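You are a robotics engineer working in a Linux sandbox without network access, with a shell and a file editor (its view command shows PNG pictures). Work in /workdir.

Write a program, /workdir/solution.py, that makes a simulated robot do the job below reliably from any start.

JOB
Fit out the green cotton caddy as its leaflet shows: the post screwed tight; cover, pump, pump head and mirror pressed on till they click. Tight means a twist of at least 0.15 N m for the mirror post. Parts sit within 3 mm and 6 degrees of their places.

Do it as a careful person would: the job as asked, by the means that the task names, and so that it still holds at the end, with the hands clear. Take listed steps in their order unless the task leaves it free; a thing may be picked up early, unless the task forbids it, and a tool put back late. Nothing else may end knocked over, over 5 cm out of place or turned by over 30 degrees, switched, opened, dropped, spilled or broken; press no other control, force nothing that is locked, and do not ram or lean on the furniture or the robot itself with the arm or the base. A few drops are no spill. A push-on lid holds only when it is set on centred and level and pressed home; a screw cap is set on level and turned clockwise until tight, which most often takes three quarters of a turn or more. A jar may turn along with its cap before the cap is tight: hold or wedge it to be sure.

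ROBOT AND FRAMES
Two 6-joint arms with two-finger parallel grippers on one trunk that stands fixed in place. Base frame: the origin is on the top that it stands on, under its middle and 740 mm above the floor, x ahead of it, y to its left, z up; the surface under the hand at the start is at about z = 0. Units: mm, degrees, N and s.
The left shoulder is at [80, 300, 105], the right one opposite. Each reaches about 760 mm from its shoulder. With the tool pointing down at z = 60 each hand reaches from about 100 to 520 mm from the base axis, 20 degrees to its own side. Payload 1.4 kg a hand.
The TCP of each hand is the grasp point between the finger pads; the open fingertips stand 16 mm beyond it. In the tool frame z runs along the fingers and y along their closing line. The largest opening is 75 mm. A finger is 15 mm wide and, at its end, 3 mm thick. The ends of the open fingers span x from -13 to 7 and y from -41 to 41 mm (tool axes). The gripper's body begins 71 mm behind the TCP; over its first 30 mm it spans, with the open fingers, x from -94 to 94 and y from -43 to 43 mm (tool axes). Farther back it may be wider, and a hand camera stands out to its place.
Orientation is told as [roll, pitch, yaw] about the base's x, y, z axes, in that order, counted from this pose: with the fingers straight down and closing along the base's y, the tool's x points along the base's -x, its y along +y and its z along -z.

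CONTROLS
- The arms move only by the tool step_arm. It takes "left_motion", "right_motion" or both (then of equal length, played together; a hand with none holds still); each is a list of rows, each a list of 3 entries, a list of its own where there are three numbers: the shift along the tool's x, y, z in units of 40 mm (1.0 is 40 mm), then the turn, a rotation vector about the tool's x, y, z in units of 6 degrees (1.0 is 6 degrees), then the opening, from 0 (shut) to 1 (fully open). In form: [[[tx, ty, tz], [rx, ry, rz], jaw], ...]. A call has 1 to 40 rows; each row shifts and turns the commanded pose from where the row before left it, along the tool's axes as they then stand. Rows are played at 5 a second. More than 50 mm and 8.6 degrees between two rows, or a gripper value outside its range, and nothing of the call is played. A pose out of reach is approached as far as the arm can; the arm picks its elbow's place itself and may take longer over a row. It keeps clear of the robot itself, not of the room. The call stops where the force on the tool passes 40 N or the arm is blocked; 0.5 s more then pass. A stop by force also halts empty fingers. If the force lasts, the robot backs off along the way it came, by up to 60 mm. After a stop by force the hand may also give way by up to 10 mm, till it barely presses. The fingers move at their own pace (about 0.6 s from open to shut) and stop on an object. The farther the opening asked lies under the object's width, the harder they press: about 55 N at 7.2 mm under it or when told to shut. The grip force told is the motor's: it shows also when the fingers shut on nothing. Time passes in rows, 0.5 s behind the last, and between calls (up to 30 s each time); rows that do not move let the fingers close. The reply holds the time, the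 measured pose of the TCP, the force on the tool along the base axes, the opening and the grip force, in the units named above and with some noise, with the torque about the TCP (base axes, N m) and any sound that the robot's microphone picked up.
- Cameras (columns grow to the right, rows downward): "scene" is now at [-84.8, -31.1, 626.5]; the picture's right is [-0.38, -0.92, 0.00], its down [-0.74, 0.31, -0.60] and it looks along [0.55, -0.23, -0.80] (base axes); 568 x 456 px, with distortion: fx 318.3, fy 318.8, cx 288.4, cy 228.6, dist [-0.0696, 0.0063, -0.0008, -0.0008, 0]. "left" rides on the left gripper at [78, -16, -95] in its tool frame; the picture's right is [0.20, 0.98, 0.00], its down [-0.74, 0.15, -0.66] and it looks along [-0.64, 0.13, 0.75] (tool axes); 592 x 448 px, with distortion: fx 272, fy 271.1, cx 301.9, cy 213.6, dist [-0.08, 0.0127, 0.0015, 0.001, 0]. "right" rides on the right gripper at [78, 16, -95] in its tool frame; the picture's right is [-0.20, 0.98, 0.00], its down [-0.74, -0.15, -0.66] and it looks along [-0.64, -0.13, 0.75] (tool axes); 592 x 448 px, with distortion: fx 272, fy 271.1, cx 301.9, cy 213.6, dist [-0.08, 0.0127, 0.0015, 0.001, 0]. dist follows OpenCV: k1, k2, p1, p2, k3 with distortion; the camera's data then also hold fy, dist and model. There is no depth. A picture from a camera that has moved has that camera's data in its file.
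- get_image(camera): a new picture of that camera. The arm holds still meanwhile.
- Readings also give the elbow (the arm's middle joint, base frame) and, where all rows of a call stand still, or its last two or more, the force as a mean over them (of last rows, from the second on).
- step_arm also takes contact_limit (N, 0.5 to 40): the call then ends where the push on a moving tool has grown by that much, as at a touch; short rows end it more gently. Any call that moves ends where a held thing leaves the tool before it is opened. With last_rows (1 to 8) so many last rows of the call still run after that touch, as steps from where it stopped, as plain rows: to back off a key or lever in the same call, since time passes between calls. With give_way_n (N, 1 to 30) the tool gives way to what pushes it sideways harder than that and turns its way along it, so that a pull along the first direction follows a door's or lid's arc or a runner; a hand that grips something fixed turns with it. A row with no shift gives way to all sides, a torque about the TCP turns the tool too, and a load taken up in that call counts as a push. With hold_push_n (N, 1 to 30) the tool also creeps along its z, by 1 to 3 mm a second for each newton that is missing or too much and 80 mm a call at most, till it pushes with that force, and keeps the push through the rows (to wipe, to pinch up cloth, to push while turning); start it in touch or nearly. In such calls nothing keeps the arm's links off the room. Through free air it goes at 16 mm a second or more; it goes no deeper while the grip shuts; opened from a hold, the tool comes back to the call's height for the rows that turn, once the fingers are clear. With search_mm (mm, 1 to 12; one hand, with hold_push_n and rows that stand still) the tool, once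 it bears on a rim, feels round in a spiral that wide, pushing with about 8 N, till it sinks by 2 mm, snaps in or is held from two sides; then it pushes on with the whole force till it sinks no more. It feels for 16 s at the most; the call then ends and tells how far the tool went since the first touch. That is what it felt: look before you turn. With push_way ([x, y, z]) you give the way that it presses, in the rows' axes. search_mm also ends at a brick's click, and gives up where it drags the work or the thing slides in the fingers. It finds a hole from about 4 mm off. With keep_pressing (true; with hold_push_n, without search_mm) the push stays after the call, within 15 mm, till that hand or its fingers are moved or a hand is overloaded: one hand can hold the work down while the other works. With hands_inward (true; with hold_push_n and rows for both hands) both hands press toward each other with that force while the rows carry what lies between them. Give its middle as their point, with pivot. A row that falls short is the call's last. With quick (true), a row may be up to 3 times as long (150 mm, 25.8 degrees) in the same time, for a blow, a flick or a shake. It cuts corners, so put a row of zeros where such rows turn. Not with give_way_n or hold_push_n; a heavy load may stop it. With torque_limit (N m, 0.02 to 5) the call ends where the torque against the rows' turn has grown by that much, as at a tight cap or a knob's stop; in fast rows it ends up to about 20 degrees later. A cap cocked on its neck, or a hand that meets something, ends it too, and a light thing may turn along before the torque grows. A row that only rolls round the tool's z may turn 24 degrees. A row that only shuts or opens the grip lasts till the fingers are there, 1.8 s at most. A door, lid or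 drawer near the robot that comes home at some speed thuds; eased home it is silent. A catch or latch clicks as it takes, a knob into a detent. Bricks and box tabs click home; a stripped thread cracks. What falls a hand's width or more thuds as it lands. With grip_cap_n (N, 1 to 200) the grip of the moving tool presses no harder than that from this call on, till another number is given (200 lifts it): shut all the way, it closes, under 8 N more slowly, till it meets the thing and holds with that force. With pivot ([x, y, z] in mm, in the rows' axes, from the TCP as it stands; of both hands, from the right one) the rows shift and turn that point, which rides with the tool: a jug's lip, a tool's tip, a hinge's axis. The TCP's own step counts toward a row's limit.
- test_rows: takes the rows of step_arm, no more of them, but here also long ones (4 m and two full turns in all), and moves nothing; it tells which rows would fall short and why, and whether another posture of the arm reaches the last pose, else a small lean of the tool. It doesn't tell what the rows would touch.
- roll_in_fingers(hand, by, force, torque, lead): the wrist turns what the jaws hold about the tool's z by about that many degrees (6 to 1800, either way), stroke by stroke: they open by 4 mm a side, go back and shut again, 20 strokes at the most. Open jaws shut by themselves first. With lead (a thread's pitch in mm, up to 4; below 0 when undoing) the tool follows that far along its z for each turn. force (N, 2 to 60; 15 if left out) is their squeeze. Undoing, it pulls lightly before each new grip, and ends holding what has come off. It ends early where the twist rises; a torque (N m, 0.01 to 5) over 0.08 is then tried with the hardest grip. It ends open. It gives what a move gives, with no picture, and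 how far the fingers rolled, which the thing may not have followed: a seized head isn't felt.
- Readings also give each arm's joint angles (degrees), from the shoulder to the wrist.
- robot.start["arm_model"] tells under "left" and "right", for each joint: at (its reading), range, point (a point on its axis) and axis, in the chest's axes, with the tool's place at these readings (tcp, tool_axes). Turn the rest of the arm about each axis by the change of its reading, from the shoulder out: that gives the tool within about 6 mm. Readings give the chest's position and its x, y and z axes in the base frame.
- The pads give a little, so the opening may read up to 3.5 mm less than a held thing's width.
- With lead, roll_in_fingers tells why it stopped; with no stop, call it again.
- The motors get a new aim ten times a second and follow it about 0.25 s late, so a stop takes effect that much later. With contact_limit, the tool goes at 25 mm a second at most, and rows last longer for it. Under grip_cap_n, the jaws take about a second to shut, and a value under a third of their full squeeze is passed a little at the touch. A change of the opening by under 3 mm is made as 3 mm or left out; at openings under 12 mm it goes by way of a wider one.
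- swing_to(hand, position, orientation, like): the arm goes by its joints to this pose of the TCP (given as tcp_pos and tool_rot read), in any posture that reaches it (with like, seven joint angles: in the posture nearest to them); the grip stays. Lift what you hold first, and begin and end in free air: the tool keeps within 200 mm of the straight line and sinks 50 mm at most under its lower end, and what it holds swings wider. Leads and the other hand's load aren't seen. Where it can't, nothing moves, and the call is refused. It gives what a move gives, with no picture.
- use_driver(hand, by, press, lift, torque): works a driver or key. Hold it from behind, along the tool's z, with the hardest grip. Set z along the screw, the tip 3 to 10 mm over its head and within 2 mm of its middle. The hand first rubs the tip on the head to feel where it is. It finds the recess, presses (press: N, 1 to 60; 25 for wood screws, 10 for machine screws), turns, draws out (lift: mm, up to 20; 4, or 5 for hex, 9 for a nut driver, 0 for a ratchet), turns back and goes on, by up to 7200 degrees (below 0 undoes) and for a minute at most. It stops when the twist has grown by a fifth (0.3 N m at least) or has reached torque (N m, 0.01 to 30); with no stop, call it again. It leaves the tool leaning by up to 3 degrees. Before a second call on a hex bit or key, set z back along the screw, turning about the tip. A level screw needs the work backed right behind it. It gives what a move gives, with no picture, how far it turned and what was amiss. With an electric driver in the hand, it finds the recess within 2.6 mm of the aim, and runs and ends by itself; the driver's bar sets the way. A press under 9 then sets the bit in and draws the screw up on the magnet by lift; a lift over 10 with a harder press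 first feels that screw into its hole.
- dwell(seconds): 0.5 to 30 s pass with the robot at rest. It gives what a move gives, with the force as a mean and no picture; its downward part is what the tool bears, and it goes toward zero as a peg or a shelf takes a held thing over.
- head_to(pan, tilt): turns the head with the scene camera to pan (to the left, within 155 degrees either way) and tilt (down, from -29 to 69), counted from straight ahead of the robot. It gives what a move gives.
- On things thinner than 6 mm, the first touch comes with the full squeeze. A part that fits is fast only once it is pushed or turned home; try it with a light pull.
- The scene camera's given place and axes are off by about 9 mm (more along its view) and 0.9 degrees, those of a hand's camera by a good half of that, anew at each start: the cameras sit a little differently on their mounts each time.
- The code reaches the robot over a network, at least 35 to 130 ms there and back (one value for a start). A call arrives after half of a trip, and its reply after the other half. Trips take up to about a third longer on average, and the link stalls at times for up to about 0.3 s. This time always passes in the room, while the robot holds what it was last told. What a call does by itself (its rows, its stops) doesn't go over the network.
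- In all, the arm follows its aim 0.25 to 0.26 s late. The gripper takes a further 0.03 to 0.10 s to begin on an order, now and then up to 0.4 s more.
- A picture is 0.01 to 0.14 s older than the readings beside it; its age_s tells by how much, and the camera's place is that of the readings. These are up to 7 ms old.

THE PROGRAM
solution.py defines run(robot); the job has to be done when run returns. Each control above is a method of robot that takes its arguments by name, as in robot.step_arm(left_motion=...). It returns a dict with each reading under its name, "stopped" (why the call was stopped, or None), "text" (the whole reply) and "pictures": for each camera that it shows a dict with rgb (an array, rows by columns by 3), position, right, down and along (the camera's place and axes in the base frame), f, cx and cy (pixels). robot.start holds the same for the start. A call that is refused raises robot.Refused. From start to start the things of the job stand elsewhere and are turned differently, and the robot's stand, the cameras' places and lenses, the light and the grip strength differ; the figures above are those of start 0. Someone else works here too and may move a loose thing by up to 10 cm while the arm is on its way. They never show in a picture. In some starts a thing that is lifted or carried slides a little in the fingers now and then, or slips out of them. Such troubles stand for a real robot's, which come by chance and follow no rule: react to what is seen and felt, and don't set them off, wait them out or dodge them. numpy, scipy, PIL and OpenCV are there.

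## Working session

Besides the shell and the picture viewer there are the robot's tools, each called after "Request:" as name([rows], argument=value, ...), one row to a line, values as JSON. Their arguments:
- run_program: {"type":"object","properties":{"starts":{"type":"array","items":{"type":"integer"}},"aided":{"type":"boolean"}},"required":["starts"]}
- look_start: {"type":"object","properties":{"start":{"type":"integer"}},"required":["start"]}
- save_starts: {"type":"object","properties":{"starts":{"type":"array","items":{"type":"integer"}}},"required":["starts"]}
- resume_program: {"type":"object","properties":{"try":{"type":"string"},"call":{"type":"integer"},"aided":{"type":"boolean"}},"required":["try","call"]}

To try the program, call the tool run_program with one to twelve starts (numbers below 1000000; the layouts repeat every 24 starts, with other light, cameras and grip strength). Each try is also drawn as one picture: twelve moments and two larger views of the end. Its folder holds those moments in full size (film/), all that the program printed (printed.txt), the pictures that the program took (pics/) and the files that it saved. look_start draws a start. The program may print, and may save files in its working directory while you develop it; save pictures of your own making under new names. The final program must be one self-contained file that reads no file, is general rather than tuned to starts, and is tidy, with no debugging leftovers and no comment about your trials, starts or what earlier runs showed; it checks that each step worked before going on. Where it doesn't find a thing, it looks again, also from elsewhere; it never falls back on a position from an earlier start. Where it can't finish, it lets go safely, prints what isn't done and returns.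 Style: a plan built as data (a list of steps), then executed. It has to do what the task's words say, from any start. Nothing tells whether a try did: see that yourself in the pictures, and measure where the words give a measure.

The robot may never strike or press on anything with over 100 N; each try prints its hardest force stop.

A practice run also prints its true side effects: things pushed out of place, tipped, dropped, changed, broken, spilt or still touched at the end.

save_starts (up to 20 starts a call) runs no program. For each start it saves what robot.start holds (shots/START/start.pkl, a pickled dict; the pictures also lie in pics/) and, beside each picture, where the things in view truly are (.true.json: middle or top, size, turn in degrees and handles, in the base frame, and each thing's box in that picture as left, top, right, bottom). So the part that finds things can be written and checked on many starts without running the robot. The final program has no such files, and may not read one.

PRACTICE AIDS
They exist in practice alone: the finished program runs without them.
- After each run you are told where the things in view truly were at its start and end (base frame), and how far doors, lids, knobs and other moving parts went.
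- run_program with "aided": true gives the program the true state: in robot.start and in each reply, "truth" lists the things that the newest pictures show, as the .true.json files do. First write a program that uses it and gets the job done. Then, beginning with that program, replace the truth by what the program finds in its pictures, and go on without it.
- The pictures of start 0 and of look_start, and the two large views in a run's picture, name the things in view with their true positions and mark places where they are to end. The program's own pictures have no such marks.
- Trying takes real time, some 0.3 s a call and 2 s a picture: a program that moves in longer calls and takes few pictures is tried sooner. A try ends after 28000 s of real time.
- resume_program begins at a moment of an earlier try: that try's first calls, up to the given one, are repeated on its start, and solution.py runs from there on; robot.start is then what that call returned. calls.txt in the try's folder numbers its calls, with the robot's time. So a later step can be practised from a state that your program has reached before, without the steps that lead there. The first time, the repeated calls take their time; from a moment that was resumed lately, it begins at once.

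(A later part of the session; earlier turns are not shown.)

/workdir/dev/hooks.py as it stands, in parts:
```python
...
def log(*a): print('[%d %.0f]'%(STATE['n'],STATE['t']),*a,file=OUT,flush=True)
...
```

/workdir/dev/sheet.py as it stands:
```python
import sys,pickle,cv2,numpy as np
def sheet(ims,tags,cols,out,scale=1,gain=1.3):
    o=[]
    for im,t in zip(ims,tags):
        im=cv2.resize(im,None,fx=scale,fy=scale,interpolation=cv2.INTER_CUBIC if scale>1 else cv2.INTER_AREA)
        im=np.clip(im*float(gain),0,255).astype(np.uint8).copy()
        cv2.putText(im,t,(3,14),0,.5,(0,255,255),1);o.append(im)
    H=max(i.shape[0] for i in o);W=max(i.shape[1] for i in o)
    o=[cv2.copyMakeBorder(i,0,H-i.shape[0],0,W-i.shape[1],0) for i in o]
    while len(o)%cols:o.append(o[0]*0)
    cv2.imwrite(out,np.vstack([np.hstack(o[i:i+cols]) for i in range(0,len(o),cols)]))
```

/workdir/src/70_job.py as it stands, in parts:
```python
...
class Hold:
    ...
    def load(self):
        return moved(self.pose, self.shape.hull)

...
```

```bash
cd /workdir; sed -n 1,300p src/70_job.py
```

```text
# ---------------------------------------------------------------- the job

ATTEMPTS = 6
PECKS = (0, 0, 0, .7, -.7, 0, 1.4, -1.4, 0, .7, -.7, 2.1, -2.1, 0, 1.4, -1.4)   # side steps while feeling for a way in
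FORCES = {'press': (8, 12, 16, 20, 25, 30, 35), 'set': (3, 6, 9), 'screw': (0, 3)}
TIGHT = .24     # N m


class Hold:
    """A part in a hand. Its pose in the tool's frame is measured anew in each picture, starting from the anchor."""

    def __init__(self, name, choice, anchor, home):
        self.name, self.choice, self.arm, self.home = name, choice, choice.arm, home
        self.grip, self.shape = GRIPS[kind(name)], SHAPES[kind(name)]
        self.anchor = self.pose = anchor

    def lost(self):
        return self.arm.reading('width') < self.grip.width * .6

    def foot(self):
        return (self.arm.tool() @ self.pose)[:3, 3]

    def tool_for(self, seat):
        """The tool's pose that has the part upright on this seat."""
        return seat @ self.choice.release @ inv(self.pose @ self.choice.grasp)

    def seated(self, seat):
        """The part's pose once it stands on this seat."""
        return seat @ self.choice.release @ inv(self.choice.grasp)

    def load(self):
        return moved(self.pose, self.shape.hull)

    def lower_by(self, height):
        """Corrects the part's height, as felt at a touch, without changing where it shows in the picture."""
        sight = (self.pose - self.arm.camera_in_hand)[:3, 3]
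        shift = pose(-height * sight / (sight @ self.pose[:3, 2]))
        self.anchor, self.pose = shift @ self.pose, shift @ self.pose


class Job:
    def __init__(self, robot):
        self.robot, self.room, self.first_poses = robot, Room(), {}
        self.arms = {side: Arm(robot, side) for side in ('right', 'left')}
        self.scene_error, self.scene_gain, self.calibrated = np.eye(4), None, False
        self.fitted, self.misses, self.hold, self.attempt = [], [], None, 0

    def travel(self, arm, goal, load=None, wanted=16, room=None):
        for leg in (room or self.room).route(arm, goal, load, wanted):
            arm.play(leg)

    def park(self, arm):
        if apart(arm.tool(), PARKS[arm.side]) > 50:
            self.travel(arm, PARKS[arm.side], wanted=25)
        if not arm.aim_known:
            arm.settle(PARKS[arm.side], within=2)

    # ---- getting ready

    def get_ready(self):
        for arm in self.arms.values():
            start = arm.tool()
            lifted = tool_pose(start[:3, 3] + [20, 0, 85], heading(start @ DOWN), 25)
            arm.play(arm.line(raised(start, 15)))
            arm.play(arm.line(lifted))
            arm.play(Room.sweep(arm, arm.joints_for(lifted), arm.joints_for(PARKS[arm.side]), 0))
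        self.survey()
        for arm in self.arms.values():
            self.persist(self.calibrate, arm)
        self.calibrated = True
        if self.missing():
            self.survey()

    def calibrate(self, arm):
        """Finds an arm's errors from sights of the caddy, and the place of its fingers in its camera."""
        caddy, pictures, seen, misfits = self.room.poses['caddy'], [], [], np.zeros(0)
        arm.grip(75)
        for joints in caddy_views(arm, self.room, 10):
            self.travel(arm, arm.tool_at(joints), wanted=20 if seen else 35)
            arm.settle(arm.tool_at(joints), within=2)
            picture, guess = arm.look(), caddy
            arm.mounts.append(twist(inv(arm.chain(arm.joints())[-1]) @ camera_pose(picture.data)))
            for spread in [[8, 8, 8, 3, 3, 3]] * (2 if len(seen) < 3 else 0) + [[4, 4, 4, 1.5, 1.5, 1.5]]:
                match = self.measure(picture, 'caddy', spread, guess, picture.camera)
                guess = match.pose
            if match.edges > .6 and match.seen > 150:
                pictures.append(picture.data)
                seen.append(inv(picture.camera) @ match.pose)
                misfits = arm.calibrate(pictures, seen, caddy)
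        self.park(arm)
        log(arm.side, 'misfits', misfits)
        if (misfits < 3).sum() < 7:
            raise Trouble('the %s hand does not see the caddy where it should' % arm.side)
        blend = dict(picture.data, rgb=np.mean([data['rgb'] for data in pictures], 0))
        fingers = Fit(Picture(blend, np.eye(4), picture.gain), hand_shape(75), inv(arm.camera_in_hand),
                      [1.5, 1.5, 2, .1, .1, .1]).match()
        log('  fingers', twist(fingers.pose @ arm.camera_in_hand), np.round(fingers[1:], 2).tolist())
        arm.camera_in_hand = inv(fingers.pose)

    # ---- finding the things

    def missing(self):
        return [step for step in PLAN if step.part not in self.room.poses]

    def ruled_out(self, name, frame):
        """Whether a hand has twice looked in vain for such a part at this pose."""
        return sum(kind(name) == kind(other) and apart(frame, wrong) < 15 for other, wrong in self.misses) > 1

    def overview(self):
        data = self.robot.get_image(camera='scene')['pictures']['scene']
        picture = Picture(data, camera_pose(data) @ self.scene_error, self.scene_gain)
        picture.own = np.vstack([arm.planes() for arm in self.arms.values()])
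        self.scene_gain = picture.gain
        return picture

    def lookouts(self):
        """Pictures of the table, from one place after another."""
        for pan, tilt in HEAD_VIEWS:
            self.robot.head_to(pan=pan, tilt=tilt)
            picture = self.overview()
            if self.find_caddy(picture):
                self.scene_error = inv(camera_pose(picture.data)) @ picture.camera
                yield picture
        for arm in self.arms.values() if self.calibrated else ():
            for lookout in LOOKOUTS[arm.side]:
                self.travel(arm, lookout, wanted=40)
                yield arm.look()
            self.park(arm)

    def survey(self):
        """Finds everything that is not yet fitted, looking on from elsewhere while a part is missing."""
        poses = self.room.poses
        loose = [name for name in LOOSE if name not in self.fitted]
        before = {name: poses.pop(name) for name in loose if name in poses}
        for picture in self.lookouts():
            self.find_stands(picture)
            picture.blockers = np.vstack([picture.own, self.room.blockers()])
            wanted = [name for name in loose if name not in poses]
            for name, frame in sight_loose(picture, self.room, wanted, self.ruled_out).items():
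                poses[name] = before[name] if name in before and apart(before[name], frame) < 6 else frame
            for step in self.missing():
                if step.part in self.first_poses and PLAN.index(step) == len(self.fitted):
                    self.find_on_seat(picture, step)
            log('SURVEY missing', [step.part for step in self.missing()], survey_errors(self))
            if not self.missing():
                break
        if 'caddy' not in poses:
            raise Trouble('the caddy is not to be seen')
        self.first_poses = dict(poses, **self.first_poses)

    def find_caddy(self, picture):
        """Finds the caddy in a scene picture, and by it corrects the pose of that picture's camera."""
        poses, picture.blockers = self.room.poses, picture.own
        parts = [(SHAPES[kind(name)], inv(poses['caddy']) @ poses[name]) for name in self.fitted]
        found = sight_caddy(picture, SHAPES['caddy'].loaded(parts))
        if found is not None:
            known = poses.setdefault('caddy', flattened(found))
            if apart(found, known) > 6 or abs(heading(inv(known) @ found)) > 2:
                self.move_caddy(flattened(found))
            picture.camera = poses['caddy'] @ inv(found) @ picture.camera
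        return found is not None

    def find_stands(self, picture):
        """Finds the leaflet, and the rack with the parts that stand in it."""
        poses, picture.blockers = self.room.poses, picture.own
        stored = {name: seat for name, seat in RACK_SEATS.items() if name not in self.fitted}
        rack = SHAPES['rack'].loaded([(SHAPES[name], seat) for name, seat in stored.items()])
        for name, shape, turns, step, contents in (('leaflet', SHAPES['leaflet'], np.arange(-12, 13, 6), 10, {}),
                                                   ('rack', rack, np.arange(-36, 37, 8), 6, stored)):
            if not poses.keys() >= {name, *contents}:
                found = sightings(picture, shape, turns, step, 3)
                if found and found[0].merit > 1.1:
                    poses[name] = found[0].pose
                for part, seat in contents.items() if name in poses else ():
                    if not self.ruled_out(part, poses[name] @ seat):
                        poses[part] = poses[name] @ seat

    def find_on_seat(self, picture, step):
        """Looks whether a part that has left the fingers stands on its seat."""
        seat = self.seat(step)
        match = self.measure(picture, step.part, [1, 1, 3, 0, 0, 0], seat)
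        log('  on seat', step.part, twist(inv(seat) @ match.pose), np.round(match[1:], 2).tolist())
        if match.edges > .4 and match.colour > .4 and match.seen > 20 and not self.ruled_out(step.part, seat):
            self.room.poses[step.part] = match.pose
            if step.finish in ('set', 'slide') and (match.pose - seat)[2, 3] < 4:
                self.fitted.append(step.part)

    def watch(self):
        """Makes sure that nothing has been moved since the last survey."""
        picture = self.overview()
        for name in [name for name in ['caddy'] + LOOSE if name in self.room.poses and name not in self.fitted]:
            match = self.measure(picture, name, [3, 3, 0, 0, 0, 10 * (name == 'bottle')])
            if match.share > .5 and (match.edges < .5 if name == 'caddy' else match.edges < .33 and match.bare > .5):
                log('  WATCH', name, np.round(match[1:], 2).tolist())
                raise Trouble('the %s has been moved' % name)

    # ---- measuring

    def measure(self, picture, name, spread, guess=None, about=None):
        """Fits a thing to a picture, minding what stands in front of it."""
        guess = self.room.poses[name] if guess is None else guess
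        blockers = [picture.own, self.room.blockers([name])]
        if self.hold and self.hold.name != name:
            blockers.append(self.hold.shape.opaque @ inv(picture.tool @ self.hold.pose))
        picture.blockers = np.vstack(blockers)
        return Fit(picture, SHAPES[kind(name)], guess, spread, about).match()

    def move_caddy(self, frame):
        change = frame @ inv(self.room.poses['caddy'])
        for name in ['caddy'] + self.fitted:
            self.room.poses[name] = change @ self.room.poses[name]

    def seat(self, step):
        return pose(moved(self.room.poses[step.host], step.seat), (0, 0, heading(self.room.poses['caddy'])))

    def see_seat(self, picture, step, first):
        """The step's seat as this picture shows it. The first look also follows the caddy where it has shifted."""
        seat, width = self.seat(step), 3 if first else 1.5
        caddy = self.measure(picture, 'caddy', [width, width, .7, .2, .2, width / 3], about=flattened(seat))
        log('  caddy', twist(inv(seat) @ caddy.pose @ inv(self.room.poses['caddy']) @ seat), np.round(caddy[1:], 2).tolist())
        seen = caddy.edges > .35 and caddy.seen > 60
        shift = caddy.pose @ inv(self.room.poses['caddy']) if seen else np.eye(4)
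        if step.host != 'caddy':
            play, guess = PLAY[step.host] + (not seen), shift @ self.room.poses[step.host]
            host = self.measure(picture, step.host, [play, play, .5, .5, .5, .5], guess, shift @ seat)
            log('  host', twist(inv(shift @ seat) @ host.pose @ inv(guess) @ shift @ seat), np.round(host[1:], 2).tolist())
            if host.edges > .35 and host.seen > 20:
                shift = host.pose @ inv(guess) @ shift
            elif not seen:
                raise Trouble('the %s is not where it was' % step.host)
        elif not seen:
            raise Trouble('the caddy is not where it was')
        if first and seen and caddy.seen > 150:
            self.move_caddy(flattened(caddy.pose))
        return flattened(shift @ seat, (shift @ seat)[2, 3])

    def see_part(self, picture, name, width, least):
        """Measures a part where it stands; gives the match, or None if less than this share of its edges shows."""
        frame, leaning = self.room.poses[name], 4 * (name in ('brush', 'spatula'))
        flat = name != 'cup' and GRIPS[kind(name)].turns is not None
        turns = (0, -30, 30) if name == 'bottle' and width > 3 else (0,)
        match = max((self.measure(picture, name, [width, width, .6, leaning, leaning, 1.5 * width * flat],
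                                  frame @ spin(2, turn)) for turn in turns), key=lambda match: match.edges)
        log('  part', name, twist(inv(frame) @ match.pose), np.round(match[1:], 2).tolist())
        if match.edges > least and match.seen > 30:
            self.room.poses[name] = raised(match.pose, frame[2, 3] - match.pose[2, 3])
            return match

    def see_held(self, picture):
        """Measures the held part in the fingers, and notices when it has slid there."""
        hold = self.hold
        guess = picture.tool @ hold.anchor
        about = guess @ pose((0, 0, hold.grip.height), (0, 0, heading(hold.choice.grasp @ DOWN)))
        edge_on = hold.grip.width < 6
        match, slid = (self.measure(picture, hold.name, spread, guess, about)
                       for spread in ([1, .5, .6, 1.2, 2.5, 1], [3, .7, .6 if edge_on else 6, 2, 8, 1]))
        log('  held', twist(inv(about) @ match.pose @ inv(guess) @ about), np.round(match[1:3], 2).tolist(), 'wide', twist(inv(about) @ slid.pose @ inv(guess) @ about), round(slid.edges, 2), hold.arm.reading('width'))
        if slid.edges > match.edges + .1:
            log('  SLID')
            match, hold.anchor = slid, inv(picture.tool) @ slid.pose
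        if match.edges < .3 or hold.lost():
            raise Trouble('the %s is not in the hand as it should be' % hold.name)
        hold.pose = inv(picture.tool) @ match.pose

    def line_up(self, step, first=False):
        """Looks at the held part and at its seat; gives the seat."""
        picture = self.hold.arm.look()
        self.see_held(picture)
        return self.see_seat(picture, step, first)

    def inspect(self, arm, step):
        """Looks whether a part that was let go sits on its seat."""
        picture = arm.look()
        seat = self.see_seat(picture, step, True)
        guess = pose((seat - self.seat(step))[:3, 3]) @ self.room.poses[step.part]
        match = self.measure(picture, step.part, [1, 1, 3, 1.5, 1.5, 1], guess)
        log('  seated', twist(inv(guess) @ match.pose), np.round(match[1:], 2).tolist())
        if match.edges < .28 or (match.pose - guess)[2, 3] > 4.5:
            self.fitted.remove(step.part)
            del self.room.poses[step.part]
            raise Trouble('the %s does not sit in its place' % step.part)

    # ---- handling

    @staticmethod
    def headroom(arm, tool, name):
        """How far to raise the tool from a grip on this part for the fingers to be over it, as far as the arm can."""
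        heights = np.arange(SHAPES[kind(name)].height - GRIPS[kind(name)].height + 25, 0, -3)
        return next((h for h in heights if arm.margin(arm.joints_for(raised(tool, h))) > 2.5), 0)

    def approach(self, step, seat):
        """Brings a hand over the step's part and measures it and its neighbours there; gives the grasp to use."""
        name, poses, hover = step.part, self.room.poses, None
        arms = [self.arms['right']] if step.finish == 'screw' else self.arms.values()
        for _ in range(3):
            choice = choose(self.room, arms, step, seat, self.attempt)
            if choice is None:
                raise Trouble('no hand can bring the %s to its place' % name)
            log('STEP' if hover is None else ' replan', step.part, choice.arm.side, 'tilt', round(lean(choice.grasp @ DOWN)), 'cost', round(choice.cost, 1))
            arm, grasp = choice.arm, poses[name] @ choice.grasp
```

```bash
cd /workdir; sed -n 301,570p src/70_job.py
```

```text
            if hover is not None and apart(hover, grasp) < 8 and norm(twist(inv(hover) @ grasp)[3:]) < 8:
                break
            for other in self.arms.values():
                if other is not arm:
                    self.park(other)
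            arm.grip(GRIPS[kind(name)].width + SPARE)
            hover = raised(grasp, self.headroom(arm, grasp, name))
            self.travel(arm, hover)
            if not self.attempt:
                self.watch()
            picture = arm.look()
            for other in LOOSE + list(RACK_SEATS):
                if other in poses and other not in self.fitted + [name] and apart(poses[other], grasp) < 120:
                    self.see_part(picture, other, 3, .5)
            if not (self.see_part(picture, name, 5, .33) or self.see_part(picture, name, 12, .45)):
                if name not in self.fitted:
                    self.misses.append((name, poses.pop(name)))
                raise Trouble('the %s is not where it was' % name)
        return choice

    def grasp(self, name, choice):
        """Lowers the hand round a part, looking as it goes, and shuts the fingers on it."""
        arm, grip, poses = choice.arm, GRIPS[kind(name)], self.room.poses
        arm.slide(raised(poses[name] @ choice.grasp, self.headroom(arm, poses[name] @ choice.grasp, name) - 8))
        above = self.see_part(arm.look(), name, 1.5, .4)
        for move in (arm.slide, arm.shake):
            move(poses[name] @ choice.grasp)
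            picture = arm.look()
            match = self.see_part(picture, name, 1.5, .4 if grip.width > 6 or not above else above.edges - .12)
            frame = match.pose if match else poses[name]
            short = norm((frame @ choice.grasp - picture.tool)[:3, 3])
            log('  grasp off', twist(inv(frame @ choice.grasp) @ picture.tool))
            if short < 3:
                break
        if short > 6:
            raise Trouble('the hand does not get down to the %s' % name)
        if not self.attempt:
            self.watch()
        width, held = arm.shut(grip.force), inv(picture.tool) @ frame
        log('  width', width, arm.reading('grip_force'))
        if not grip.width * .6 < width < grip.width + 3:
            raise Trouble('the fingers did not close on the %s' % name)
        self.hold = Hold(name, choice, pose((0, -(held @ [0, 0, grip.height, 1])[1], 0)) @ held, poses.pop(name))

    def lift(self):
        arm = self.hold.arm
        arm.slide(raised(arm.tool_at(arm.target), lift_from(self.hold.home)), 10)
        self.see_held(arm.look())

    def pass_rim(self, step, seat, rim):
        """Pecks with the held part till it sinks past a rim at this height over the seat; gives the seat."""
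        hold, arm, bias = self.hold, self.hold.arm, np.zeros(3)
        aim = hold.tool_for(seat)
        arm.slide(raised(aim, rim + 4), 4)
        seat = self.line_up(step)
        log('  at', rim, 0, hold.foot() - seat[:3, 3])
        for number, aside in enumerate(PECKS):
            aim = pose(aside * unit(aim[:3, 0] * [1, 1, 0])) @ hold.tool_for(seat)
            clear = raised(arm.tool(), max(0, rim + 2 - (hold.foot() - seat[:3, 3])[2]))
            arm.follow(arm.joints_for(np.array([clear] + [pose(bias + [0, 0, rim + z]) @ aim for z in (5, 5, 3)])))
            free = hold.foot() - seat[:3, 3]
            bias[:2] = np.clip(bias[:2] - .7 * (arm.tool() @ hold.pose - aim @ hold.pose)[:2, 3], -2, 2)
            arm.follow(arm.joints_for(np.array([pose(bias + [0, 0, rim + z]) @ aim for z in (2, 1, -1, -3, -5, -7)])))
            seat = self.line_up(step)
            over = (hold.foot() - seat[:3, 3])[2] - rim
            log('  at', rim, number + 1, hold.foot() - seat[:3, 3], 'free', free, 'bias', bias, arm.reading('ft_force'))
            if over < -2.5:
                return seat
            hold.lower_by(np.clip(.7 * over, 0, 3))
        raise Trouble('the %s does not go in' % step.part)

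    def press_home(self, step, seat):
        """Lowers the held part on to its seat and presses as its step needs; tells whether it is home."""
        hold, arm, point = self.hold, self.hold.arm, seat[:3, 3]
        if step.finish == 'slide':
            arm.slide(raised(hold.tool_for(seat), step.rims[0] - 14), 4)
            return True
        arm.slide(hold.tool_for(seat), 4)
        for force in FORCES[step.finish]:
            arm.push(point, [force] * 3)
            short = (hold.foot() - point)[2]
            log('  push', force, hold.foot() - point, arm.reading('ft_force'))
            home = {'press': arm.clicked, 'screw': short < 5.5,
                    'set': short < 2.5 or force == FORCES['set'][-1] and short < step.rims[-1] - 6}[step.finish]
            if home:
                break
        arm.push(point, [0] * 2)
        log('  low', hold.foot() - point)
        return home

    def place(self, step):
        """Takes the held part to its seat and sets or presses it in."""
        hold, arm = self.hold, self.hold.arm
        self.travel(arm, raised(hold.tool_for(self.seat(step)), step.rims[0] + 16), hold.load(), wanted=12)
        seat, arm.clicked = self.line_up(step, True), False
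        for rim in step.rims:
            seat = self.pass_rim(step, seat, rim)
        for _ in range(3):
            if self.press_home(step, seat):
                hold.home = hold.seated(self.seat(step))
                return self.fitted.append(step.part)
            over = (hold.foot() - seat[:3, 3])[2] - step.rims[-1]
            hold.lower_by(over * (abs(over) < 4))
            seat = self.pass_rim(step, seat, step.rims[-1])
        raise Trouble('the %s does not go home' % step.part)

    def let_go(self, spare=7):
        """Opens the fingers round the held part, which stands at its home, and lifts the hand off it."""
        hold, arm = self.hold, self.hold.arm
        arm.play(arm.joints()[None])
        arm.grip(hold.grip.width + spare)
        self.room.poses[hold.name], self.hold = hold.home, None
        arm.slide(raised(arm.tool(), self.headroom(arm, arm.tool(), hold.name)), 8)

    def hold_caddy(self, arm, post):
        """Sets the shut fingers into the caddy's far well and presses on its floor."""
        tool, room = choose_press(self.room, arm, self.hold.arm, post)
        if tool is None:
            raise Trouble('the %s hand cannot hold the caddy' % arm.side)
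        arm.grip(0, PRESSER.force)
        self.travel(arm, raised(tool, 30), room=room)
        arm.slide(tool)
        arm.push(moved(tool, [0, 0, PRESSER.depth]), [4, 8, 10, 10])
        log('  holding', lean(tool @ DOWN), heading(tool @ DOWN), arm.reading('ft_force'))

    @staticmethod
    def stroke(arm, foot, way):
        """The joint angles that turn the tool round the upright through this point, as far as the arm can."""
        level = tool_pose((*foot[:2], arm.tool()[2, 3]), heading(arm.tool() @ DOWN))
        path = arm.joints_for(level @ spin(2, way * np.arange(0, 250, 6)))
        return path[:np.argmax(np.r_[arm.margin(path), 0][1:] < 4) + 1]

    def screw(self):
        """Turns the held post clockwise, stroke by stroke, until the wrist bends under the twist."""
        arm, foot = self.hold.arm, self.hold.home[:3, 3]
        self.hold_caddy(self.arms['left'], foot)
        for number in range(14):
            path = self.stroke(arm, foot, 1)
            for part in np.array_split(path, 1 + len(path) // 11):
                part = np.vstack([part, part[-1:]])
                arm.follow(part, 3 * arm.bends(part, foot))
                log('  turn', number, 'z', round(arm.tool()[2, 3], 1), 'twist', round((arm.target - arm.joints())[5] * STIFFNESS[5], 2), arm.reading('ft_torque') * 100)
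                if (arm.target - arm.joints())[5] * STIFFNESS[5] > TIGHT:
                    return
            arm.play(arm.joints()[None])
            arm.grip(40)
            arm.follow(self.stroke(arm, foot, -1))
            arm.settle(arm.tool_at(arm.target), GENTLE, 2)
            arm.shut(45)
        raise Trouble('the post does not get tight')

    def do(self, step):
        """Carries out a step of the plan, or what is left of it after a trouble."""
        name = step.part
        if name in self.fitted and step.finish != 'screw':
            return
        if name not in self.room.poses:
            raise Trouble('the %s is not to be seen' % name)
        if self.strayed('caddy'):
            self.drag_caddy_back()
        if self.strayed(name) and not choose(self.room, self.arms.values(), step, self.seat(step)):
            self.bring_back(name)
        choice = self.approach(step, self.seat(step))
        self.grasp(name, choice)
        if name not in self.fitted:
            self.lift()
            self.place(step)
        if step.finish == 'screw':
            self.screw()
            self.stand_back()
        else:
            self.let_go()
        if step.finish in ('set', 'slide'):
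            self.inspect(choice.arm, step)

    # ---- when something goes wrong

    def strayed(self, name):
        return name not in self.fitted and apart(self.room.poses[name], self.first_poses[name]) > 25

    def drag_caddy_back(self):
        """Draws the caddy by the wall of a free well to where it first stood, if the way there is free."""
        poses, goal = self.room.poses, self.first_poses['caddy']
        way = np.vstack([moved(frame, SHAPES['caddy'].hull[::2]) for frame in between(poses['caddy'], goal, 10, 3)])
        pinch = choose_pinch(self.room, self.arms.values(), self.fitted, goal)
        log('DRAG', twist(inv(poses['caddy']) @ goal), pinch and pinch[0].side, self.room.distances(way, ['caddy'] + self.fitted).min())
        if pinch is None or self.room.distances(way, ['caddy'] + self.fitted).min() < 2:
            return
        arm, grip, tool = pinch
        self.stand_back()
        arm.grip(grip.width + SPARE)
        self.travel(arm, raised(poses['caddy'] @ tool, 30))
        self.see_seat(arm.look(), Step('wall', 'caddy', tool[:3, 3], (), None), True)
        arm.slide(poses['caddy'] @ tool)
        if arm.shut(grip.force) < grip.width * .6:
            raise Trouble('the fingers did not close on the caddy')
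        for force in range(4, 24, 3):
            rest, path = (goal @ tool - arm.tool())[:3, 3] * [1, 1, 0], arm.line(goal @ tool, 8)
            log('  drag', force, rest, arm.reading('ft_force'), twist(inv(goal @ tool) @ arm.tool()))
            if norm(rest) < 6:
                break
            arm.follow(path, arm.bends(path, arm.tool_at(path)[:, :3, 3], force * unit(rest) + [0, 0, 3]))
        arm.play(arm.joints()[None])
        arm.grip(grip.width + SPARE)
        self.move_caddy(flattened(arm.tool() @ inv(tool)))
        self.stand_back()
        self.survey()

    def bring_back(self, name):
        """Returns a part to where it first stood, from a place where the hand that has to fit it cannot take it."""
        home = self.first_poses[name]
        if self.room.distances(moved(home, SHAPES[kind(name)].hull), [name]).min() > 3:
            self.grasp(name, self.approach(Step(name, None, None, (6,), 'set'), home))
            self.lift()
            self.hold.home = self.hold.seated(home)
            self.put_down()

    def put_down(self):
        """Sets the held part down at its home."""
        hold, arm = self.hold, self.hold.arm
        tool, lift = hold.home @ inv(hold.pose), lift_from(hold.home)
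        self.travel(arm, raised(tool, lift), hold.load(), wanted=12)
        arm.settle(raised(tool, lift - 8), GENTLE)
        arm.slide(tool, 4)
        self.let_go(SPARE)

    def stand_back(self):
        """Empties the hands and takes them out of the way."""
        if self.hold and self.hold.name in self.fitted:
            self.let_go()
        elif self.hold and not self.hold.lost():
            self.put_down()
        self.hold = None
        for arm in self.arms.values():
            if arm.opening == 0 and arm.reading('width') > 2:
                arm.grip(arm.reading('width') + SPARE)
            self.park(arm)

    def persist(self, action, subject):
        """Does something; after a trouble it stands back, looks at everything anew and tries again."""
        for self.attempt in range(ATTEMPTS):
            try:
                if self.attempt:
                    self.stand_back()
                    self.survey()
                return action(subject)
            except Trouble as trouble:
                log('TROUBLE', trouble)
                if self.attempt == ATTEMPTS - 1:
                    raise
                print('Trying again: %s.' % trouble)


def run(robot):
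    job, undone = Job(robot), list(PLAN)
    try:
        job.get_ready()
        while undone:
            job.persist(job.do, undone[0])
            del undone[0]
    except (Trouble, robot.Refused) as trouble:
        print('Not fitted: %s (%s).' % (', '.join(step.part for step in undone), trouble))
    try:
        job.stand_back()
    except (Trouble, robot.Refused) as trouble:
        print('The hands are not clear: %s.' % trouble)
```

```bash
cd /workdir; cat dev/hooks.py dev/x3.py dev/calls.py dev/show.py dev/snap.py dev/tr.py dev/tab.py dev/resume.py; ls runs | tail -30; ls runs/025_start34 | head -20
```

```text
# ---- development hooks
import pickle,time as _time,traceback
np.set_printoptions(precision=1,suppress=True,linewidth=220)
OUT=open('out.txt','w');LOG=dict(calls=[],fits=[],pics=[]);STATE=dict(truth={},t=0,n=0)
def log(*a): print('[%d %.0f]'%(STATE['n'],STATE['t']),*a,file=OUT,flush=True)
class Spy:
    def __init__(s,r):
        s.r=r;s.start=r.start;s.Refused=r.Refused;s.note(r.start)
    def note(s,rd):
        seen={}
        for t in rd.get('truth',[]) or []:
            seen.setdefault(t['name'],[]).append(t)
        for n,l in seen.items():
            old=STATE['truth'].get(n)
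            if old and len(old)==len(l)==1 and abs(np.array(old[0]['centre'])-l[0]['centre']).max()>1.5 and not STATE.get('quiet')==n:log('   TRUTH',n,old[0]['centre'],'->',l[0]['centre'],'yaw',l[0]['yaw'],'tilt',l[0]['tilt'])
            if not old or len(l)>=len(old):STATE['truth'][n]=l
        STATE['last']=rd.get('truth')
    def __getattr__(s,name):
        def f(**k):
            rd=getattr(s.r,name)(**k);STATE['t']=rd.get('t',STATE['t']);STATE['n']+=name!='test_rows'
            if name=='get_image':
                s.note(rd);d=rd['pictures'][k['camera']];d['id']=len(LOG['pics']);LOG['pics'].append(dict(data=dict(d,rgb=cv2.imencode('.png',d['rgb'])[1]),truth=rd.get('truth'),n=STATE['n']))
            else:
                LOG['calls'].append(dict(name=name,k=k,n=STATE['n'],rd={a:b for a,b in rd.items() if a not in('pictures','truth')}))
                extra=[l for l in rd['text'].split('\n') if not l.startswith(('t:','left_','right_','chest','head pan','truth')) and 'joints allow' not in l]
                if (extra or rd.get('stopped')) and name!='test_rows':log('   SAYS',name,rd.get('stopped'),' | '.join(extra)[:400])
            return rd
        return f
_match=Fit.match
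def _logged(self,*a,**k):
    m=_match(self,*a,**k);name=next((n for n,s in SHAPES.items() if s is self.shape),'hand');p=self.picture
    LOG['fits'].append(dict(name=name,n=STATE['n'],match=tuple(m),guess=self.about@self.local,about=self.about,basis=self.basis,pics=[dict(id=p.data.get('id'),camera=p.camera,gain=p.gain,blockers=p.blockers.astype(np.float32),tool=getattr(p,'tool',None))]))
    return m
Fit.match=_logged
def survey_errors(job):
    tp=true_poses(STATE['last'] or [])
    if 'caddy' not in dict(tp):return {n:T[:2,3].round().tolist() for n,T in job.room.poses.items()}
    E=job.room.poses['caddy']@inv(dict(tp)['caddy'])
    return ' '.join('%s %.0f'%(n[:4],min([apart(F,E@T) for k,T in tp if k==kind(n)],default=-1)) for n,F in job.room.poses.items())
import base64,zlib
def snapshot(job,k):
    st=dict(k=k,n=STATE['n'],job={a:b for a,b in job.__dict__.items() if a not in('robot','arms','room')},room=job.room.__dict__,
      arms={s:{a:b for a,b in A.__dict__.items() if a not in('robot','reply')} for s,A in job.arms.items()},state={a:b for a,b in STATE.items()})
    LOG.setdefault('snaps',{})[k]=pickle.dumps(st);log('SNAP',k)
def restore(robot):
    if 'arm_model' in robot.start and robot.start.get('t',0)==0 or 'RESUME' not in globals():return None,0
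    snaps=[pickle.loads(s) for s in pickle.loads(zlib.decompress(base64.b64decode(RESUME)))]
    st=min(snaps,key=lambda s:abs(s['state']['t']-robot.start['t']));assert abs(st['state']['t']-robot.start['t'])<3,(st['state']['t'],robot.start['t'])
    job=Job.__new__(Job);job.__dict__.update(st['job']);job.robot=robot;job.room=Room();job.room.__dict__.update(st['room']);job.arms={}
    for s,d in st['arms'].items():
        A=job.arms[s]=Arm.__new__(Arm);A.__dict__.update(d);A.robot=robot;A.clicked=False;A.reply=robot.start
    STATE.update(st['state']);return job,st['k']
def run(robot):
    t0=_time.time()
    try: main(Spy(robot))
    except Exception: log(traceback.format_exc());print(traceback.format_exc()[-600:])
    finally: log('real s',round(_time.time()-t0));pickle.dump(LOG,open('log.pkl','wb'))
_do=Job.do
def _logged_do(job,step):
    STATE['quiet']=[a for a,v in NAMES.items() if v==kind(step.part)][0];k=PLAN.index(step)
    if k not in LOG.get('snaps',{}):snapshot(job,k)
    _do(job,step)
    tp=true_poses(STATE['last'] or []);C=dict(tp).get('caddy')
    if C is not None: log('  true',[(twist(inv(C)@T)[:3],t['tilt']) for (n,T),t in zip(tp,[t for t in STATE['last'] if t['name'] in NAMES]) if n==kind(step.part)])
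Job.do=_logged_do
def main(robot):
    job,first=restore(robot)
    if job is None:return true_run(robot)
    for step in PLAN[first:globals().get('LAST',15)]:job.persist(job.do,step)
    job.stand_back()
# calls.py run first last side
import sys,pickle,numpy as np
np.set_printoptions(precision=1,suppress=True,linewidth=200)
L=pickle.load(open(f'/workdir/runs/{sys.argv[1]}/log.pkl','rb'));s=sys.argv[4]
for c in L['calls']:
    if int(sys.argv[2])<=c['n']<=int(sys.argv[3]) and c['name']=='step_arm':
        r=c['rd'];k=c['k'];m=[x for x in k if x.endswith('motion')][0]
        print(c['n'],r['t'],m[0],len(k[m]),r[s+'_tcp_pos'],r[s+'_tool_rot'],r[s+'_ft_force'],r[s+'_width'],r[s+'_grip_force'],r.get('stopped') or '')
# show.py run call[:name] ... : the fits of those calls drawn on their pictures
from lib import *
def load(run): return pickle.load(open(f'/workdir/runs/{run}/log.pkl','rb'))
def pic(L,d):
    P=L['pics'][d['id']];p=Picture(dict(P['data'],rgb=cv2.imdecode(P['data']['rgb'],1)),d["camera"],d["gain"]);p.blockers=d['blockers'].astype(float);p.tool=d['tool'];p.truth=P['truth'];return p
def mosaic(ims,cols,out):
    h=max(i.shape[0] for i in ims);w=max(i.shape[1] for i in ims);M=np.zeros((h*((len(ims)+cols-1)//cols),w*cols,3),np.uint8)
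    for k,i in enumerate(ims):M[k//cols*h:k//cols*h+i.shape[0],k%cols*w:k%cols*w+i.shape[1]]=i
    cv2.imwrite('/workdir/v/'+out,M)
if __name__=='__main__':
    L=load(sys.argv[1]);ims=[];size=640 if len(sys.argv)<7 else 440
    for a in sys.argv[2:]:
        n,*nm=a.split(':');F={f['name']:f for f in L['fits'] if f['n']==int(n) and (not nm or f['name'] in nm)}
        if not F:
            P=next(p for p in L['pics'] if p['n']==int(n));im=cv2.imdecode(P['data']['rgb'],1)[:,:,::-1];im=im[::-1,::-1] if im.shape[1]==592 else im
            im=cv2.resize(im,None,fx=size/592,fy=size/592)
        else:
            f=list(F.values())[-1];p=pic(L,f['pics'][0])
            if len(F)>1:p.blockers=p.blockers[:10]
            im=draw(p,[(SHAPES[k],g['match'][0]) for k,g in F.items()],3,25 if nm else 0,size)
        im=np.ascontiguousarray(im);cv2.putText(im,a,(4,14),0,.5,(0,255,255));ims.append(im)
    mosaic(ims,2 if len(ims)<5 else 3,'s.png')
from show import *
import types
class R:
    def test_rows(s,**k):return dict(text='')
def snap(run,k):
    L=load(run)
    class U(pickle.Unpickler):
        def find_class(s,m,n):
            return globals()[n] if n in('Choice','Hold','Grip','Step') else super().find_class(m,n)
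    import io;st=U(io.BytesIO(L['snaps'][k])).load();room=Room();room.__dict__.update(st['room']);arms={}
    for s,d in st['arms'].items():
        A=arms[s]=Arm.__new__(Arm);A.__dict__.update(d);A.robot=R();A.reply={s+'_width':60}
    return L,room,arms,st
if __name__=='__main__':
  for a in sys.argv[1:]:
    run,part=a.split(':');k=[s.part for s in PLAN].index(part);st=PLAN[k];L,room,arms,S=snap(run,k)
    seat=pose(moved(room.poses[st.host],st.seat),(0,0,heading(room.poses['caddy'])))
    g=GRIPS[kind(part)];F=room.poses[part];print(a,F[:3,3],round(heading(F)),'seat',seat[:3,3],round(heading(seat)))
    for arm in arms.values():
      for tilt in sorted(g.tilts):
        lift=RACK_TOP-F[2,3]+15 if F[2,3]>2 else 30
        o=[best_turn(room,arm,g,tilt,F,lift,SPARE,[part]),best_turn(room,arm,g,tilt,seat,st.rims[0]+14,7,[part])]
        if o[0][1] is not None or o[1][1] is not None:print(' ',arm.side,tilt,[(round(float(c),1),None if t is None else round(heading(t@DOWN))) for c,t in o])
    n1=L['snaps'].get(k+1) and snap(run,k+1)[3]['n'] or 1e9
    T=[c['rd']['text'] for c in L['calls'] if c['name']=='test_rows' and S['n']<=c['n']<n1]
    import collections,re;print(collections.Counter(re.sub(r'[\d.]+','N',t)[:170] for t in T).most_common(3))
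# tr.py RUN [n]: troubles with the lines before them
import sys,glob
n=int(sys.argv[2]) if len(sys.argv)>2 else 2
for r in sorted(glob.glob(f'/workdir/runs/{sys.argv[1]}_*'),key=lambda s:int(s.split('start')[1])):
    L=[l.rstrip() for l in open(r+'/out.txt')];c=0
    for i,l in enumerate(L):
        if 'TROUBLE' in l and c<3:
            c+=1;print('==',r.split('/')[-1]);print('\n'.join(x[:230] for x in L[max(0,i-(1 if 'moved' in l else n)):i+1]))
# tab.py RUN : per step, attempts at each rim, end heights and troubles
import sys,glob,re,collections
T=collections.OrderedDict();runs=sorted(glob.glob(f'/workdir/runs/{sys.argv[1]}_*'),key=lambda s:int(s.split('start')[1]))
for r in runs:
    cur=None;last={}
    for l in open(r+'/out.txt'):
        m=re.search(r'STEP (.*) (left|right) tilt (\d+)',l)
        if m:
            cur=T.setdefault(m[1],{});again=r in cur;cur[r]=cur.get(r,'')+('|' if again else '')+m[2][0]+m[3];last={}
        elif cur is not None:
            m=re.search(r'  at (\d+) (\d+) \[(.*?)\]',l)
            if m:
                if m[1] in last:cur[r]=cur[r][:cur[r].rindex(' ')]
                last[m[1]]=1;cur[r]+=' %s@%.0f'%(m[2],float(m[3].split()[2]))
            m=re.search(r'  low \[(.*?)\]',l)
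            if m:cur[r]+=' z%.0f'%float(m[1].split()[2])
            if 'TROUBLE' in l:cur[r]+='!'
print(' '*8+''.join('%-18s'%r.split('_')[1] for r in runs))
for n,d in T.items():print('%-8s'%n+''.join('%-17s '%d.get(r,'') for r in runs))
# resume.py run:k [run:k ...]: appends the snapshots to solution.py and prints the calls to resume from
import sys,pickle,zlib,base64
S=[]
for a in sys.argv[1:]:
    r,k=a.split(':');s=pickle.load(open(f'/workdir/runs/{r}/log.pkl','rb'))['snaps'][int(k)];S.append(s);print(r,'call',pickle.loads(s)['n'])
open('/workdir/solution.py','a').write('\nRESUME=%r\n'%base64.b64encode(zlib.compress(pickle.dumps(S))))
021_start0
021_start14
021_start16
021_start8
022_start0
023_start0
024_start24
024_start25
024_start26
024_start27
024_start28
024_start29
024_start30
024_start31
024_start32
024_start33
024_start34
024_start35
025_start34
025_start36
025_start37
025_start38
025_start39
025_start40
025_start41
025_start42
025_start43
025_start48
025_start49
025_start50
calls.txt
film
film.png
log.pkl
out.txt
pics
printed.txt
solution.py
```

```bash
cd /workdir; grep -l "left the tool" runs/*/calls.txt runs/*/printed.txt 2>/dev/null; sed -n 300,310p runs/025_start34/calls.txt | cut -c1-260; sed -n 272,282p runs/025_start38/calls.txt | cut -c1-260
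```

```text
300 573.7 s step_arm
301 573.8 s get_image
302 576.1 s step_arm
303 577.1 s step_arm
304 579.8 s step_arm
305 580.8 s step_arm
306 580.8 s get_image
307 581.6 s get_image
308 583.2 s step_arm
309 583.2 s get_image
310 585.0 s step_arm
272 496.0 s test_rows
273 496.1 s test_rows
274 496.2 s test_rows
275 496.3 s test_rows
276 496.5 s test_rows
277 496.6 s test_rows
278 496.7 s test_rows
279 496.8 s test_rows
280 496.9 s test_rows
281 497.0 s test_rows
282 497.1 s test_rows
```

```bash
cd /workdir; grep -H "left the tool" runs/*/out.txt | cut -c1-330; echo; grep -n -B9 -A12 "left the tool" runs/025_start34/out.txt | cut -c1-220; echo;  grep -n -B7 -A8 "left the tool" runs/025_start38/out.txt | cut -c1-220
```

```text
runs/019_start5/out.txt:[123 250]    SAYS step_arm stopped in row 11 (right hand): the held thing left the tool; the commanded pose is now the measured one stopped in row 11 (right hand): the held thing left the tool; the commanded pose is now the measured one
runs/024_start33/out.txt:[252 523]    SAYS step_arm stopped in row 6 (right hand): the held thing left the tool; the commanded pose is now the measured one stopped in row 6 (right hand): the held thing left the tool; the commanded pose is now the measured one
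runs/025_start34/out.txt:[306 593]    SAYS step_arm stopped in row 5 (left hand): the held thing left the tool; the commanded pose is now the measured one stopped in row 5 (left hand): the held thing left the tool; the commanded pose is now the measured one
runs/025_start38/out.txt:[278 572]    SAYS step_arm stopped in row 6 (left hand): the held thing left the tool; the commanded pose is now the measured one stopped in row 6 (left hand): the held thing left the tool; the commanded pose is now the measured one
runs/025_start48/out.txt:[277 566]    SAYS step_arm stopped in row 2 (left hand): the held thing left the tool; the commanded pose is now the measured one stopped in row 2 (left hand): the held thing left the tool; the commanded pose is now the measured one

132-[296 581]   part pads 1 [ 1.1  0.8 -0.   0.   0.   0. ] [0.92, 1.0, 0.0, 63.0, 0.52]
133-[296 581]   part pads 2 [ 2.3  0.2 -0.3  0.   0.   0. ] [0.79, 0.92, 0.0, 96.0, 0.92]
134-[296 581]   part tube [-0.8 -2.8  0.5  0.   0.   0. ] [0.74, 0.92, 0.03, 210.0, 1.0]
135-[296 581]  replan tube left tilt 10 cost 1.8
136-[298 583]   part tube [-1.3 -0.5  0.2  0.   0.   0. ] [0.75, 0.9, 0.04, 221.0, 1.0]
137-[300 585]   part tube [ 0.1 -0.5  0.6  0.   0.   0. ] [0.77, 0.88, 0.04, 257.0, 1.0]
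138-[300 585]   grasp off [ 0.1  0.5 -0.6 -0.  -0.1  0.1]
139-[303 590]   width 57.4 13.5
140-[305 591]   held [ 0.6 -0.1  0.7 -0.  -0.2 -0. ] [0.8, 0.93] wide [ 0.5 -0.1  0.8 -0.  -0.2 -0. ] 0.8 57.4
141:[306 593]    SAYS step_arm stopped in row 5 (left hand): the held thing left the tool; the commanded pose is now the measured one stopped in row 5 (left hand): the held thing left the tool; the commanded pose is now 
142-[306 593] TROUBLE the left arm was stopped on its way
143-[317 610] SURVEY missing [] cadd 0 leaf -1 rack -1 pump 1 brus 2 spat 2 mirr 3 dish 2 post 1 pot 1 bott 1 tube 657 pads 1 pads 1 bund 1 cove 2 head 4 lid 2 cup -1
144-[317 610] STEP tube right tilt 10 cost 2.7
145-[321 621]   part tube [-12.4   4.5   0.1   0.    0.    0. ] [0.37, 1.0, 0.0, 202.0, 1.0]
146-[321 621]  replan tube right tilt 10 cost 2.7
147-[326 625]   part tube [-11.7  -3.   -0.1   0.    0.    0. ] [0.36, 1.0, 0.0, 204.0, 1.0]
148-[326 625]  replan tube right tilt 10 cost 2.7
149-[331 629]   part tube [-4.8  1.3  0.1  0.   0.   0. ] [0.37, 1.0, 0.0, 205.0, 1.0]
150-[333 630]   part tube [ 0.5 -1.7  0.2  0.   0.   0. ] [0.4, 1.0, 0.0, 211.0, 1.0]
151-[335 632]   part tube [-0.3 -0.  -0.3  0.   0.   0. ] [0.38, 1.0, 0.0, 242.0, 1.0]
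152-[335 632]   grasp off [ 3.1 -0.1  1.4  0.1  0.8  0.2]
153-[337 635]   part tube [-0.1  0.1 -0.1  0.   0.   0. ] [0.38, 1.0, 0.0, 247.0, 1.0]

111-[267 557]   part bottle [ 2.4 -2.7  0.1  0.   0.  -0.6] [0.5, 0.9, 0.02, 230.0, 1.0]
112-[267 557]  replan bottle left tilt 15 cost 3.6
113-[269 561]   part bottle [ 0.3  0.5 -0.2  0.   0.   0.1] [0.47, 0.89, 0.02, 240.0, 1.0]
114-[271 563]   part bottle [ 0.9 -0.3 -0.   0.   0.   1.9] [0.39, 0.8, 0.04, 280.0, 1.0]
115-[271 563]   grasp off [-0.1 -0.2 -2.   0.  -0.1 -0. ]
116-[274 567]   width 39.4 29.3
117-[276 568]   held [ 0.3 -0.   1.1  0.8 -2.7  0.5] [0.41, 0.82] wide [-1.1 -0.1  3.3  0.6 -3.3  0.4] 0.46 39.4
118:[278 572]    SAYS step_arm stopped in row 6 (left hand): the held thing left the tool; the commanded pose is now the measured one stopped in row 6 (left hand): the held thing left the tool; the commanded pose is now 
119-[278 572] TROUBLE the left arm was stopped on its way
120-[284 583]    TRUTH cotton bud bundle [483.0, 95.0, 36.0] -> [485.0, 89.0, 36.0] yaw -99.0 tilt 0
121-[284 583] SURVEY missing [] cadd 0 leaf -1 rack -1 pump 4 brus 2 spat 2 mirr 3 dish 1 post 1 pot 1 bott 14 tube 4 pads 0 pads 1 bund 3 cove 3 head 3 lid 2 cup -1
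122-[284 583] STEP bottle left tilt 20 cost 5.2
123-[288 600]   part bundle [-0.4 -0.3 -0.4  0.   0.   0. ] [0.41, 0.52, 0.0, 116.0, 0.63]
124-[288 600]   part lid [-1.4 -0.7  0.1  0.   0.   0. ] [0.69, 0.8, 0.9, 87.0, 0.47]
125-[288 600]   part bottle [-2.5 -2.1  0.1  0.   0.  -5.4] [0.22, 0.7, 0.2, 228.0, 1.0]
126-[288 600]   part bottle [-2.7 -2.1  0.1  0.   0.  -5.9] [0.24, 0.7, 0.21, 229.0, 1.0]
```

```bash
cd /workdir; cat > dev/slips.py <<'E'
import sys,pickle,glob,numpy as np
np.set_printoptions(precision=1,suppress=True,linewidth=200)
for r in sorted(glob.glob('/workdir/runs/'+sys.argv[1]+'*')):
    t=open(r+'/out.txt').read()
    if 'left the tool' not in t:continue
    L=pickle.load(open(r+'/log.pkl','rb'));C=[c for c in L['calls'] if c['name']=='step_arm']
    for i,c in enumerate(C):
        if 'left the tool' in c['rd']['text']:
            print(r.split('/')[-1]);s='left' if 'left_motion' in c['k'] else 'right'
            for d in C[i-3:i+1]:
                q=d['rd'];rows=d['k'].get(s+'_motion',[]);print('  ',d['n'],q['t'],len(rows),q[s+'_tcp_pos'],q[s+'_tool_rot'],q[s+'_width'],q[s+'_grip_force'],[round(40*np.linalg.norm(x[0])) for x in rows][:8],[round(6*np.linalg.norm(x[1])) for x in rows][:8])
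            print('  ',[l for l in c['rd']['text'].split('\n') if 'heard' in l or 'sound' in l])
E
python dev/slips.py 0; cat runs/025_start34/printed.txt | tail -5; cat dev/lib.py
```

```text
019_start5
   119 244.5 3 [294.0, -354.5, 81.7] [-1.1, 1.4, -10.3] 21.4 26.0 [0, 0, 0] [0, 0, 0]
   120 245.7 3 [294.0, -354.5, 81.7] [-1.1, 1.4, -10.3] 21.4 26.1 [0, 0, 0] [0, 0, 0]
   121 246.7 2 [295.4, -354.1, 100.3] [-1.3, 1.6, -10.1] 21.4 26.3 [18, 10] [1, 0]
   123 250.4 24 [247.5, -310.5, 132.7] [-3.5, -3.7, 36.0] 0.0 39.8 [9, 9, 8, 8, 7, 7, 6, 6] [4, 4, 4, 4, 4, 4, 4, 4]
   []
024_start33
   248 518.0 3 [450.4, -156.2, 30.7] [1.5, -3.8, 47.3] 52.9 25.1 [0, 0, 0] [0, 0, 0]
   249 519.2 3 [450.5, -156.2, 30.7] [1.5, -3.8, 47.3] 52.9 24.9 [0, 0, 0] [0, 0, 0]
   250 520.2 2 [448.9, -156.1, 48.4] [1.6, -3.6, 47.4] 52.9 24.6 [20, 10] [1, 0]
   252 522.7 7 [323.5, -127.3, 68.1] [1.5, -2.9, 36.5] 33.9 0.0 [24, 24, 24, 24, 24, 24, 24] [2, 2, 2, 2, 2, 2, 2]
   []
025_start34
   302 588.6 3 [230.1, 145.8, 68.7] [1.1, -8.4, -45.3] 57.4 13.6 [0, 0, 0] [0, 0, 0]
   303 589.7 3 [230.1, 145.8, 68.7] [1.1, -8.4, -45.3] 57.4 13.5 [0, 0, 0] [0, 0, 0]
   304 590.7 2 [230.4, 147.4, 88.1] [1.1, -8.6, -45.1] 57.4 13.9 [18, 10] [1, 0]
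   306 593.3 5 [262.2, 55.8, 107.4] [1.1, -9.0, -53.2] 39.5 0.3 [15, 14, 20, 35, 47] [3, 3, 2, 3, 4]
   []
025_start38
   274 567.1 3 [477.9, 160.8, 59.1] [-0.2, -22.1, -34.1] 39.4 29.3 [0, 0, 0] [0, 0, 0]
   275 568.0 2 [478.6, 161.4, 77.9] [-0.2, -21.9, -34.1] 39.4 28.7 [23, 10] [2, 0]
   277 569.8 2 [477.5, 161.5, 104.1] [-0.3, -21.7, -34.1] 39.4 29.6 [9, 15] [1, 0]
   278 572.4 14 [388.7, 63.5, 160.8] [1.9, -26.4, -53.8] 0.0 38.4 [31, 30, 29, 28, 26, 25, 24, 24] [4, 4, 4, 4, 4, 4, 4, 4]
   []
025_start48
   273 561.1 3 [485.3, 110.6, 53.9] [-5.9, -24.8, 15.9] 39.7 26.2 [0, 0, 0] [0, 0, 0]
   274 562.2 3 [485.3, 110.6, 53.9] [-5.9, -24.8, 15.9] 39.7 26.1 [0, 0, 0] [0, 0, 0]
   275 563.2 2 [481.8, 113.0, 68.1] [-5.2, -24.0, 15.7] 39.7 25.7 [24, 10] [2, 0]
   277 566.5 2 [482.9, 112.0, 96.4] [-5.3, -23.9, 15.6] 0.0 30.9 [8, 15] [1, 0]
   []
Trying again: the fingers did not close on the tube.
Trying again: the fingers did not close on the tube.
Trying again: the tube is not where it was.
Trying again: the fingers did not close on the tube.
Not fitted: tube, pads 1, pads 2, bundle, pump, cover, head, lid, spatula, brush, mirror (the tube is not where it was).
import glob,pickle,sys,time
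for _f in sorted(glob.glob('/workdir/src/*.py'))+['/workdir/dev/dims.py']: exec(compile(open(_f).read(),_f,'exec'))
from sheet import sheet
np.set_printoptions(precision=2,suppress=True,linewidth=200)
def camT(d):
    u,_,v=np.linalg.svd(np.array([d['right'],d['down'],d['along']]).T);return pose(d['position'],u@v)
def draw(p,items,scale=3,pad=25,size=None):
    im=cv2.resize(np.clip(p.rgb[:,:,::-1]*1.15,0,255).astype(np.uint8),None,fx=scale,fy=scale,interpolation=cv2.INTER_CUBIC);U=[]
    for sh,T in items:
        w=p.edges(sh,T);ok=p.unblocked(w.points,T);U.append(w.pixels[ok])
        for u,o in zip(w.pixels[ok],w.outline[ok]):cv2.circle(im,tuple(((u+.5)*scale).astype(int)),1,(0,0,255) if o else (255,255,0),-1)
    U=np.vstack(U)
    if len(U) and pad:
        a=np.maximum(0,(U.min(0)-pad)*scale).astype(int);b=((U.max(0)+pad)*scale).astype(int);im=im[a[1]:b[1],a[0]:b[0]]
    if size:
        k=size/max(im.shape[:2]);im=cv2.resize(im,None,fx=k,fy=k,interpolation=cv2.INTER_AREA)
    return im[::-1,::-1].copy() if p.rgb.shape[1]==592 else im
```

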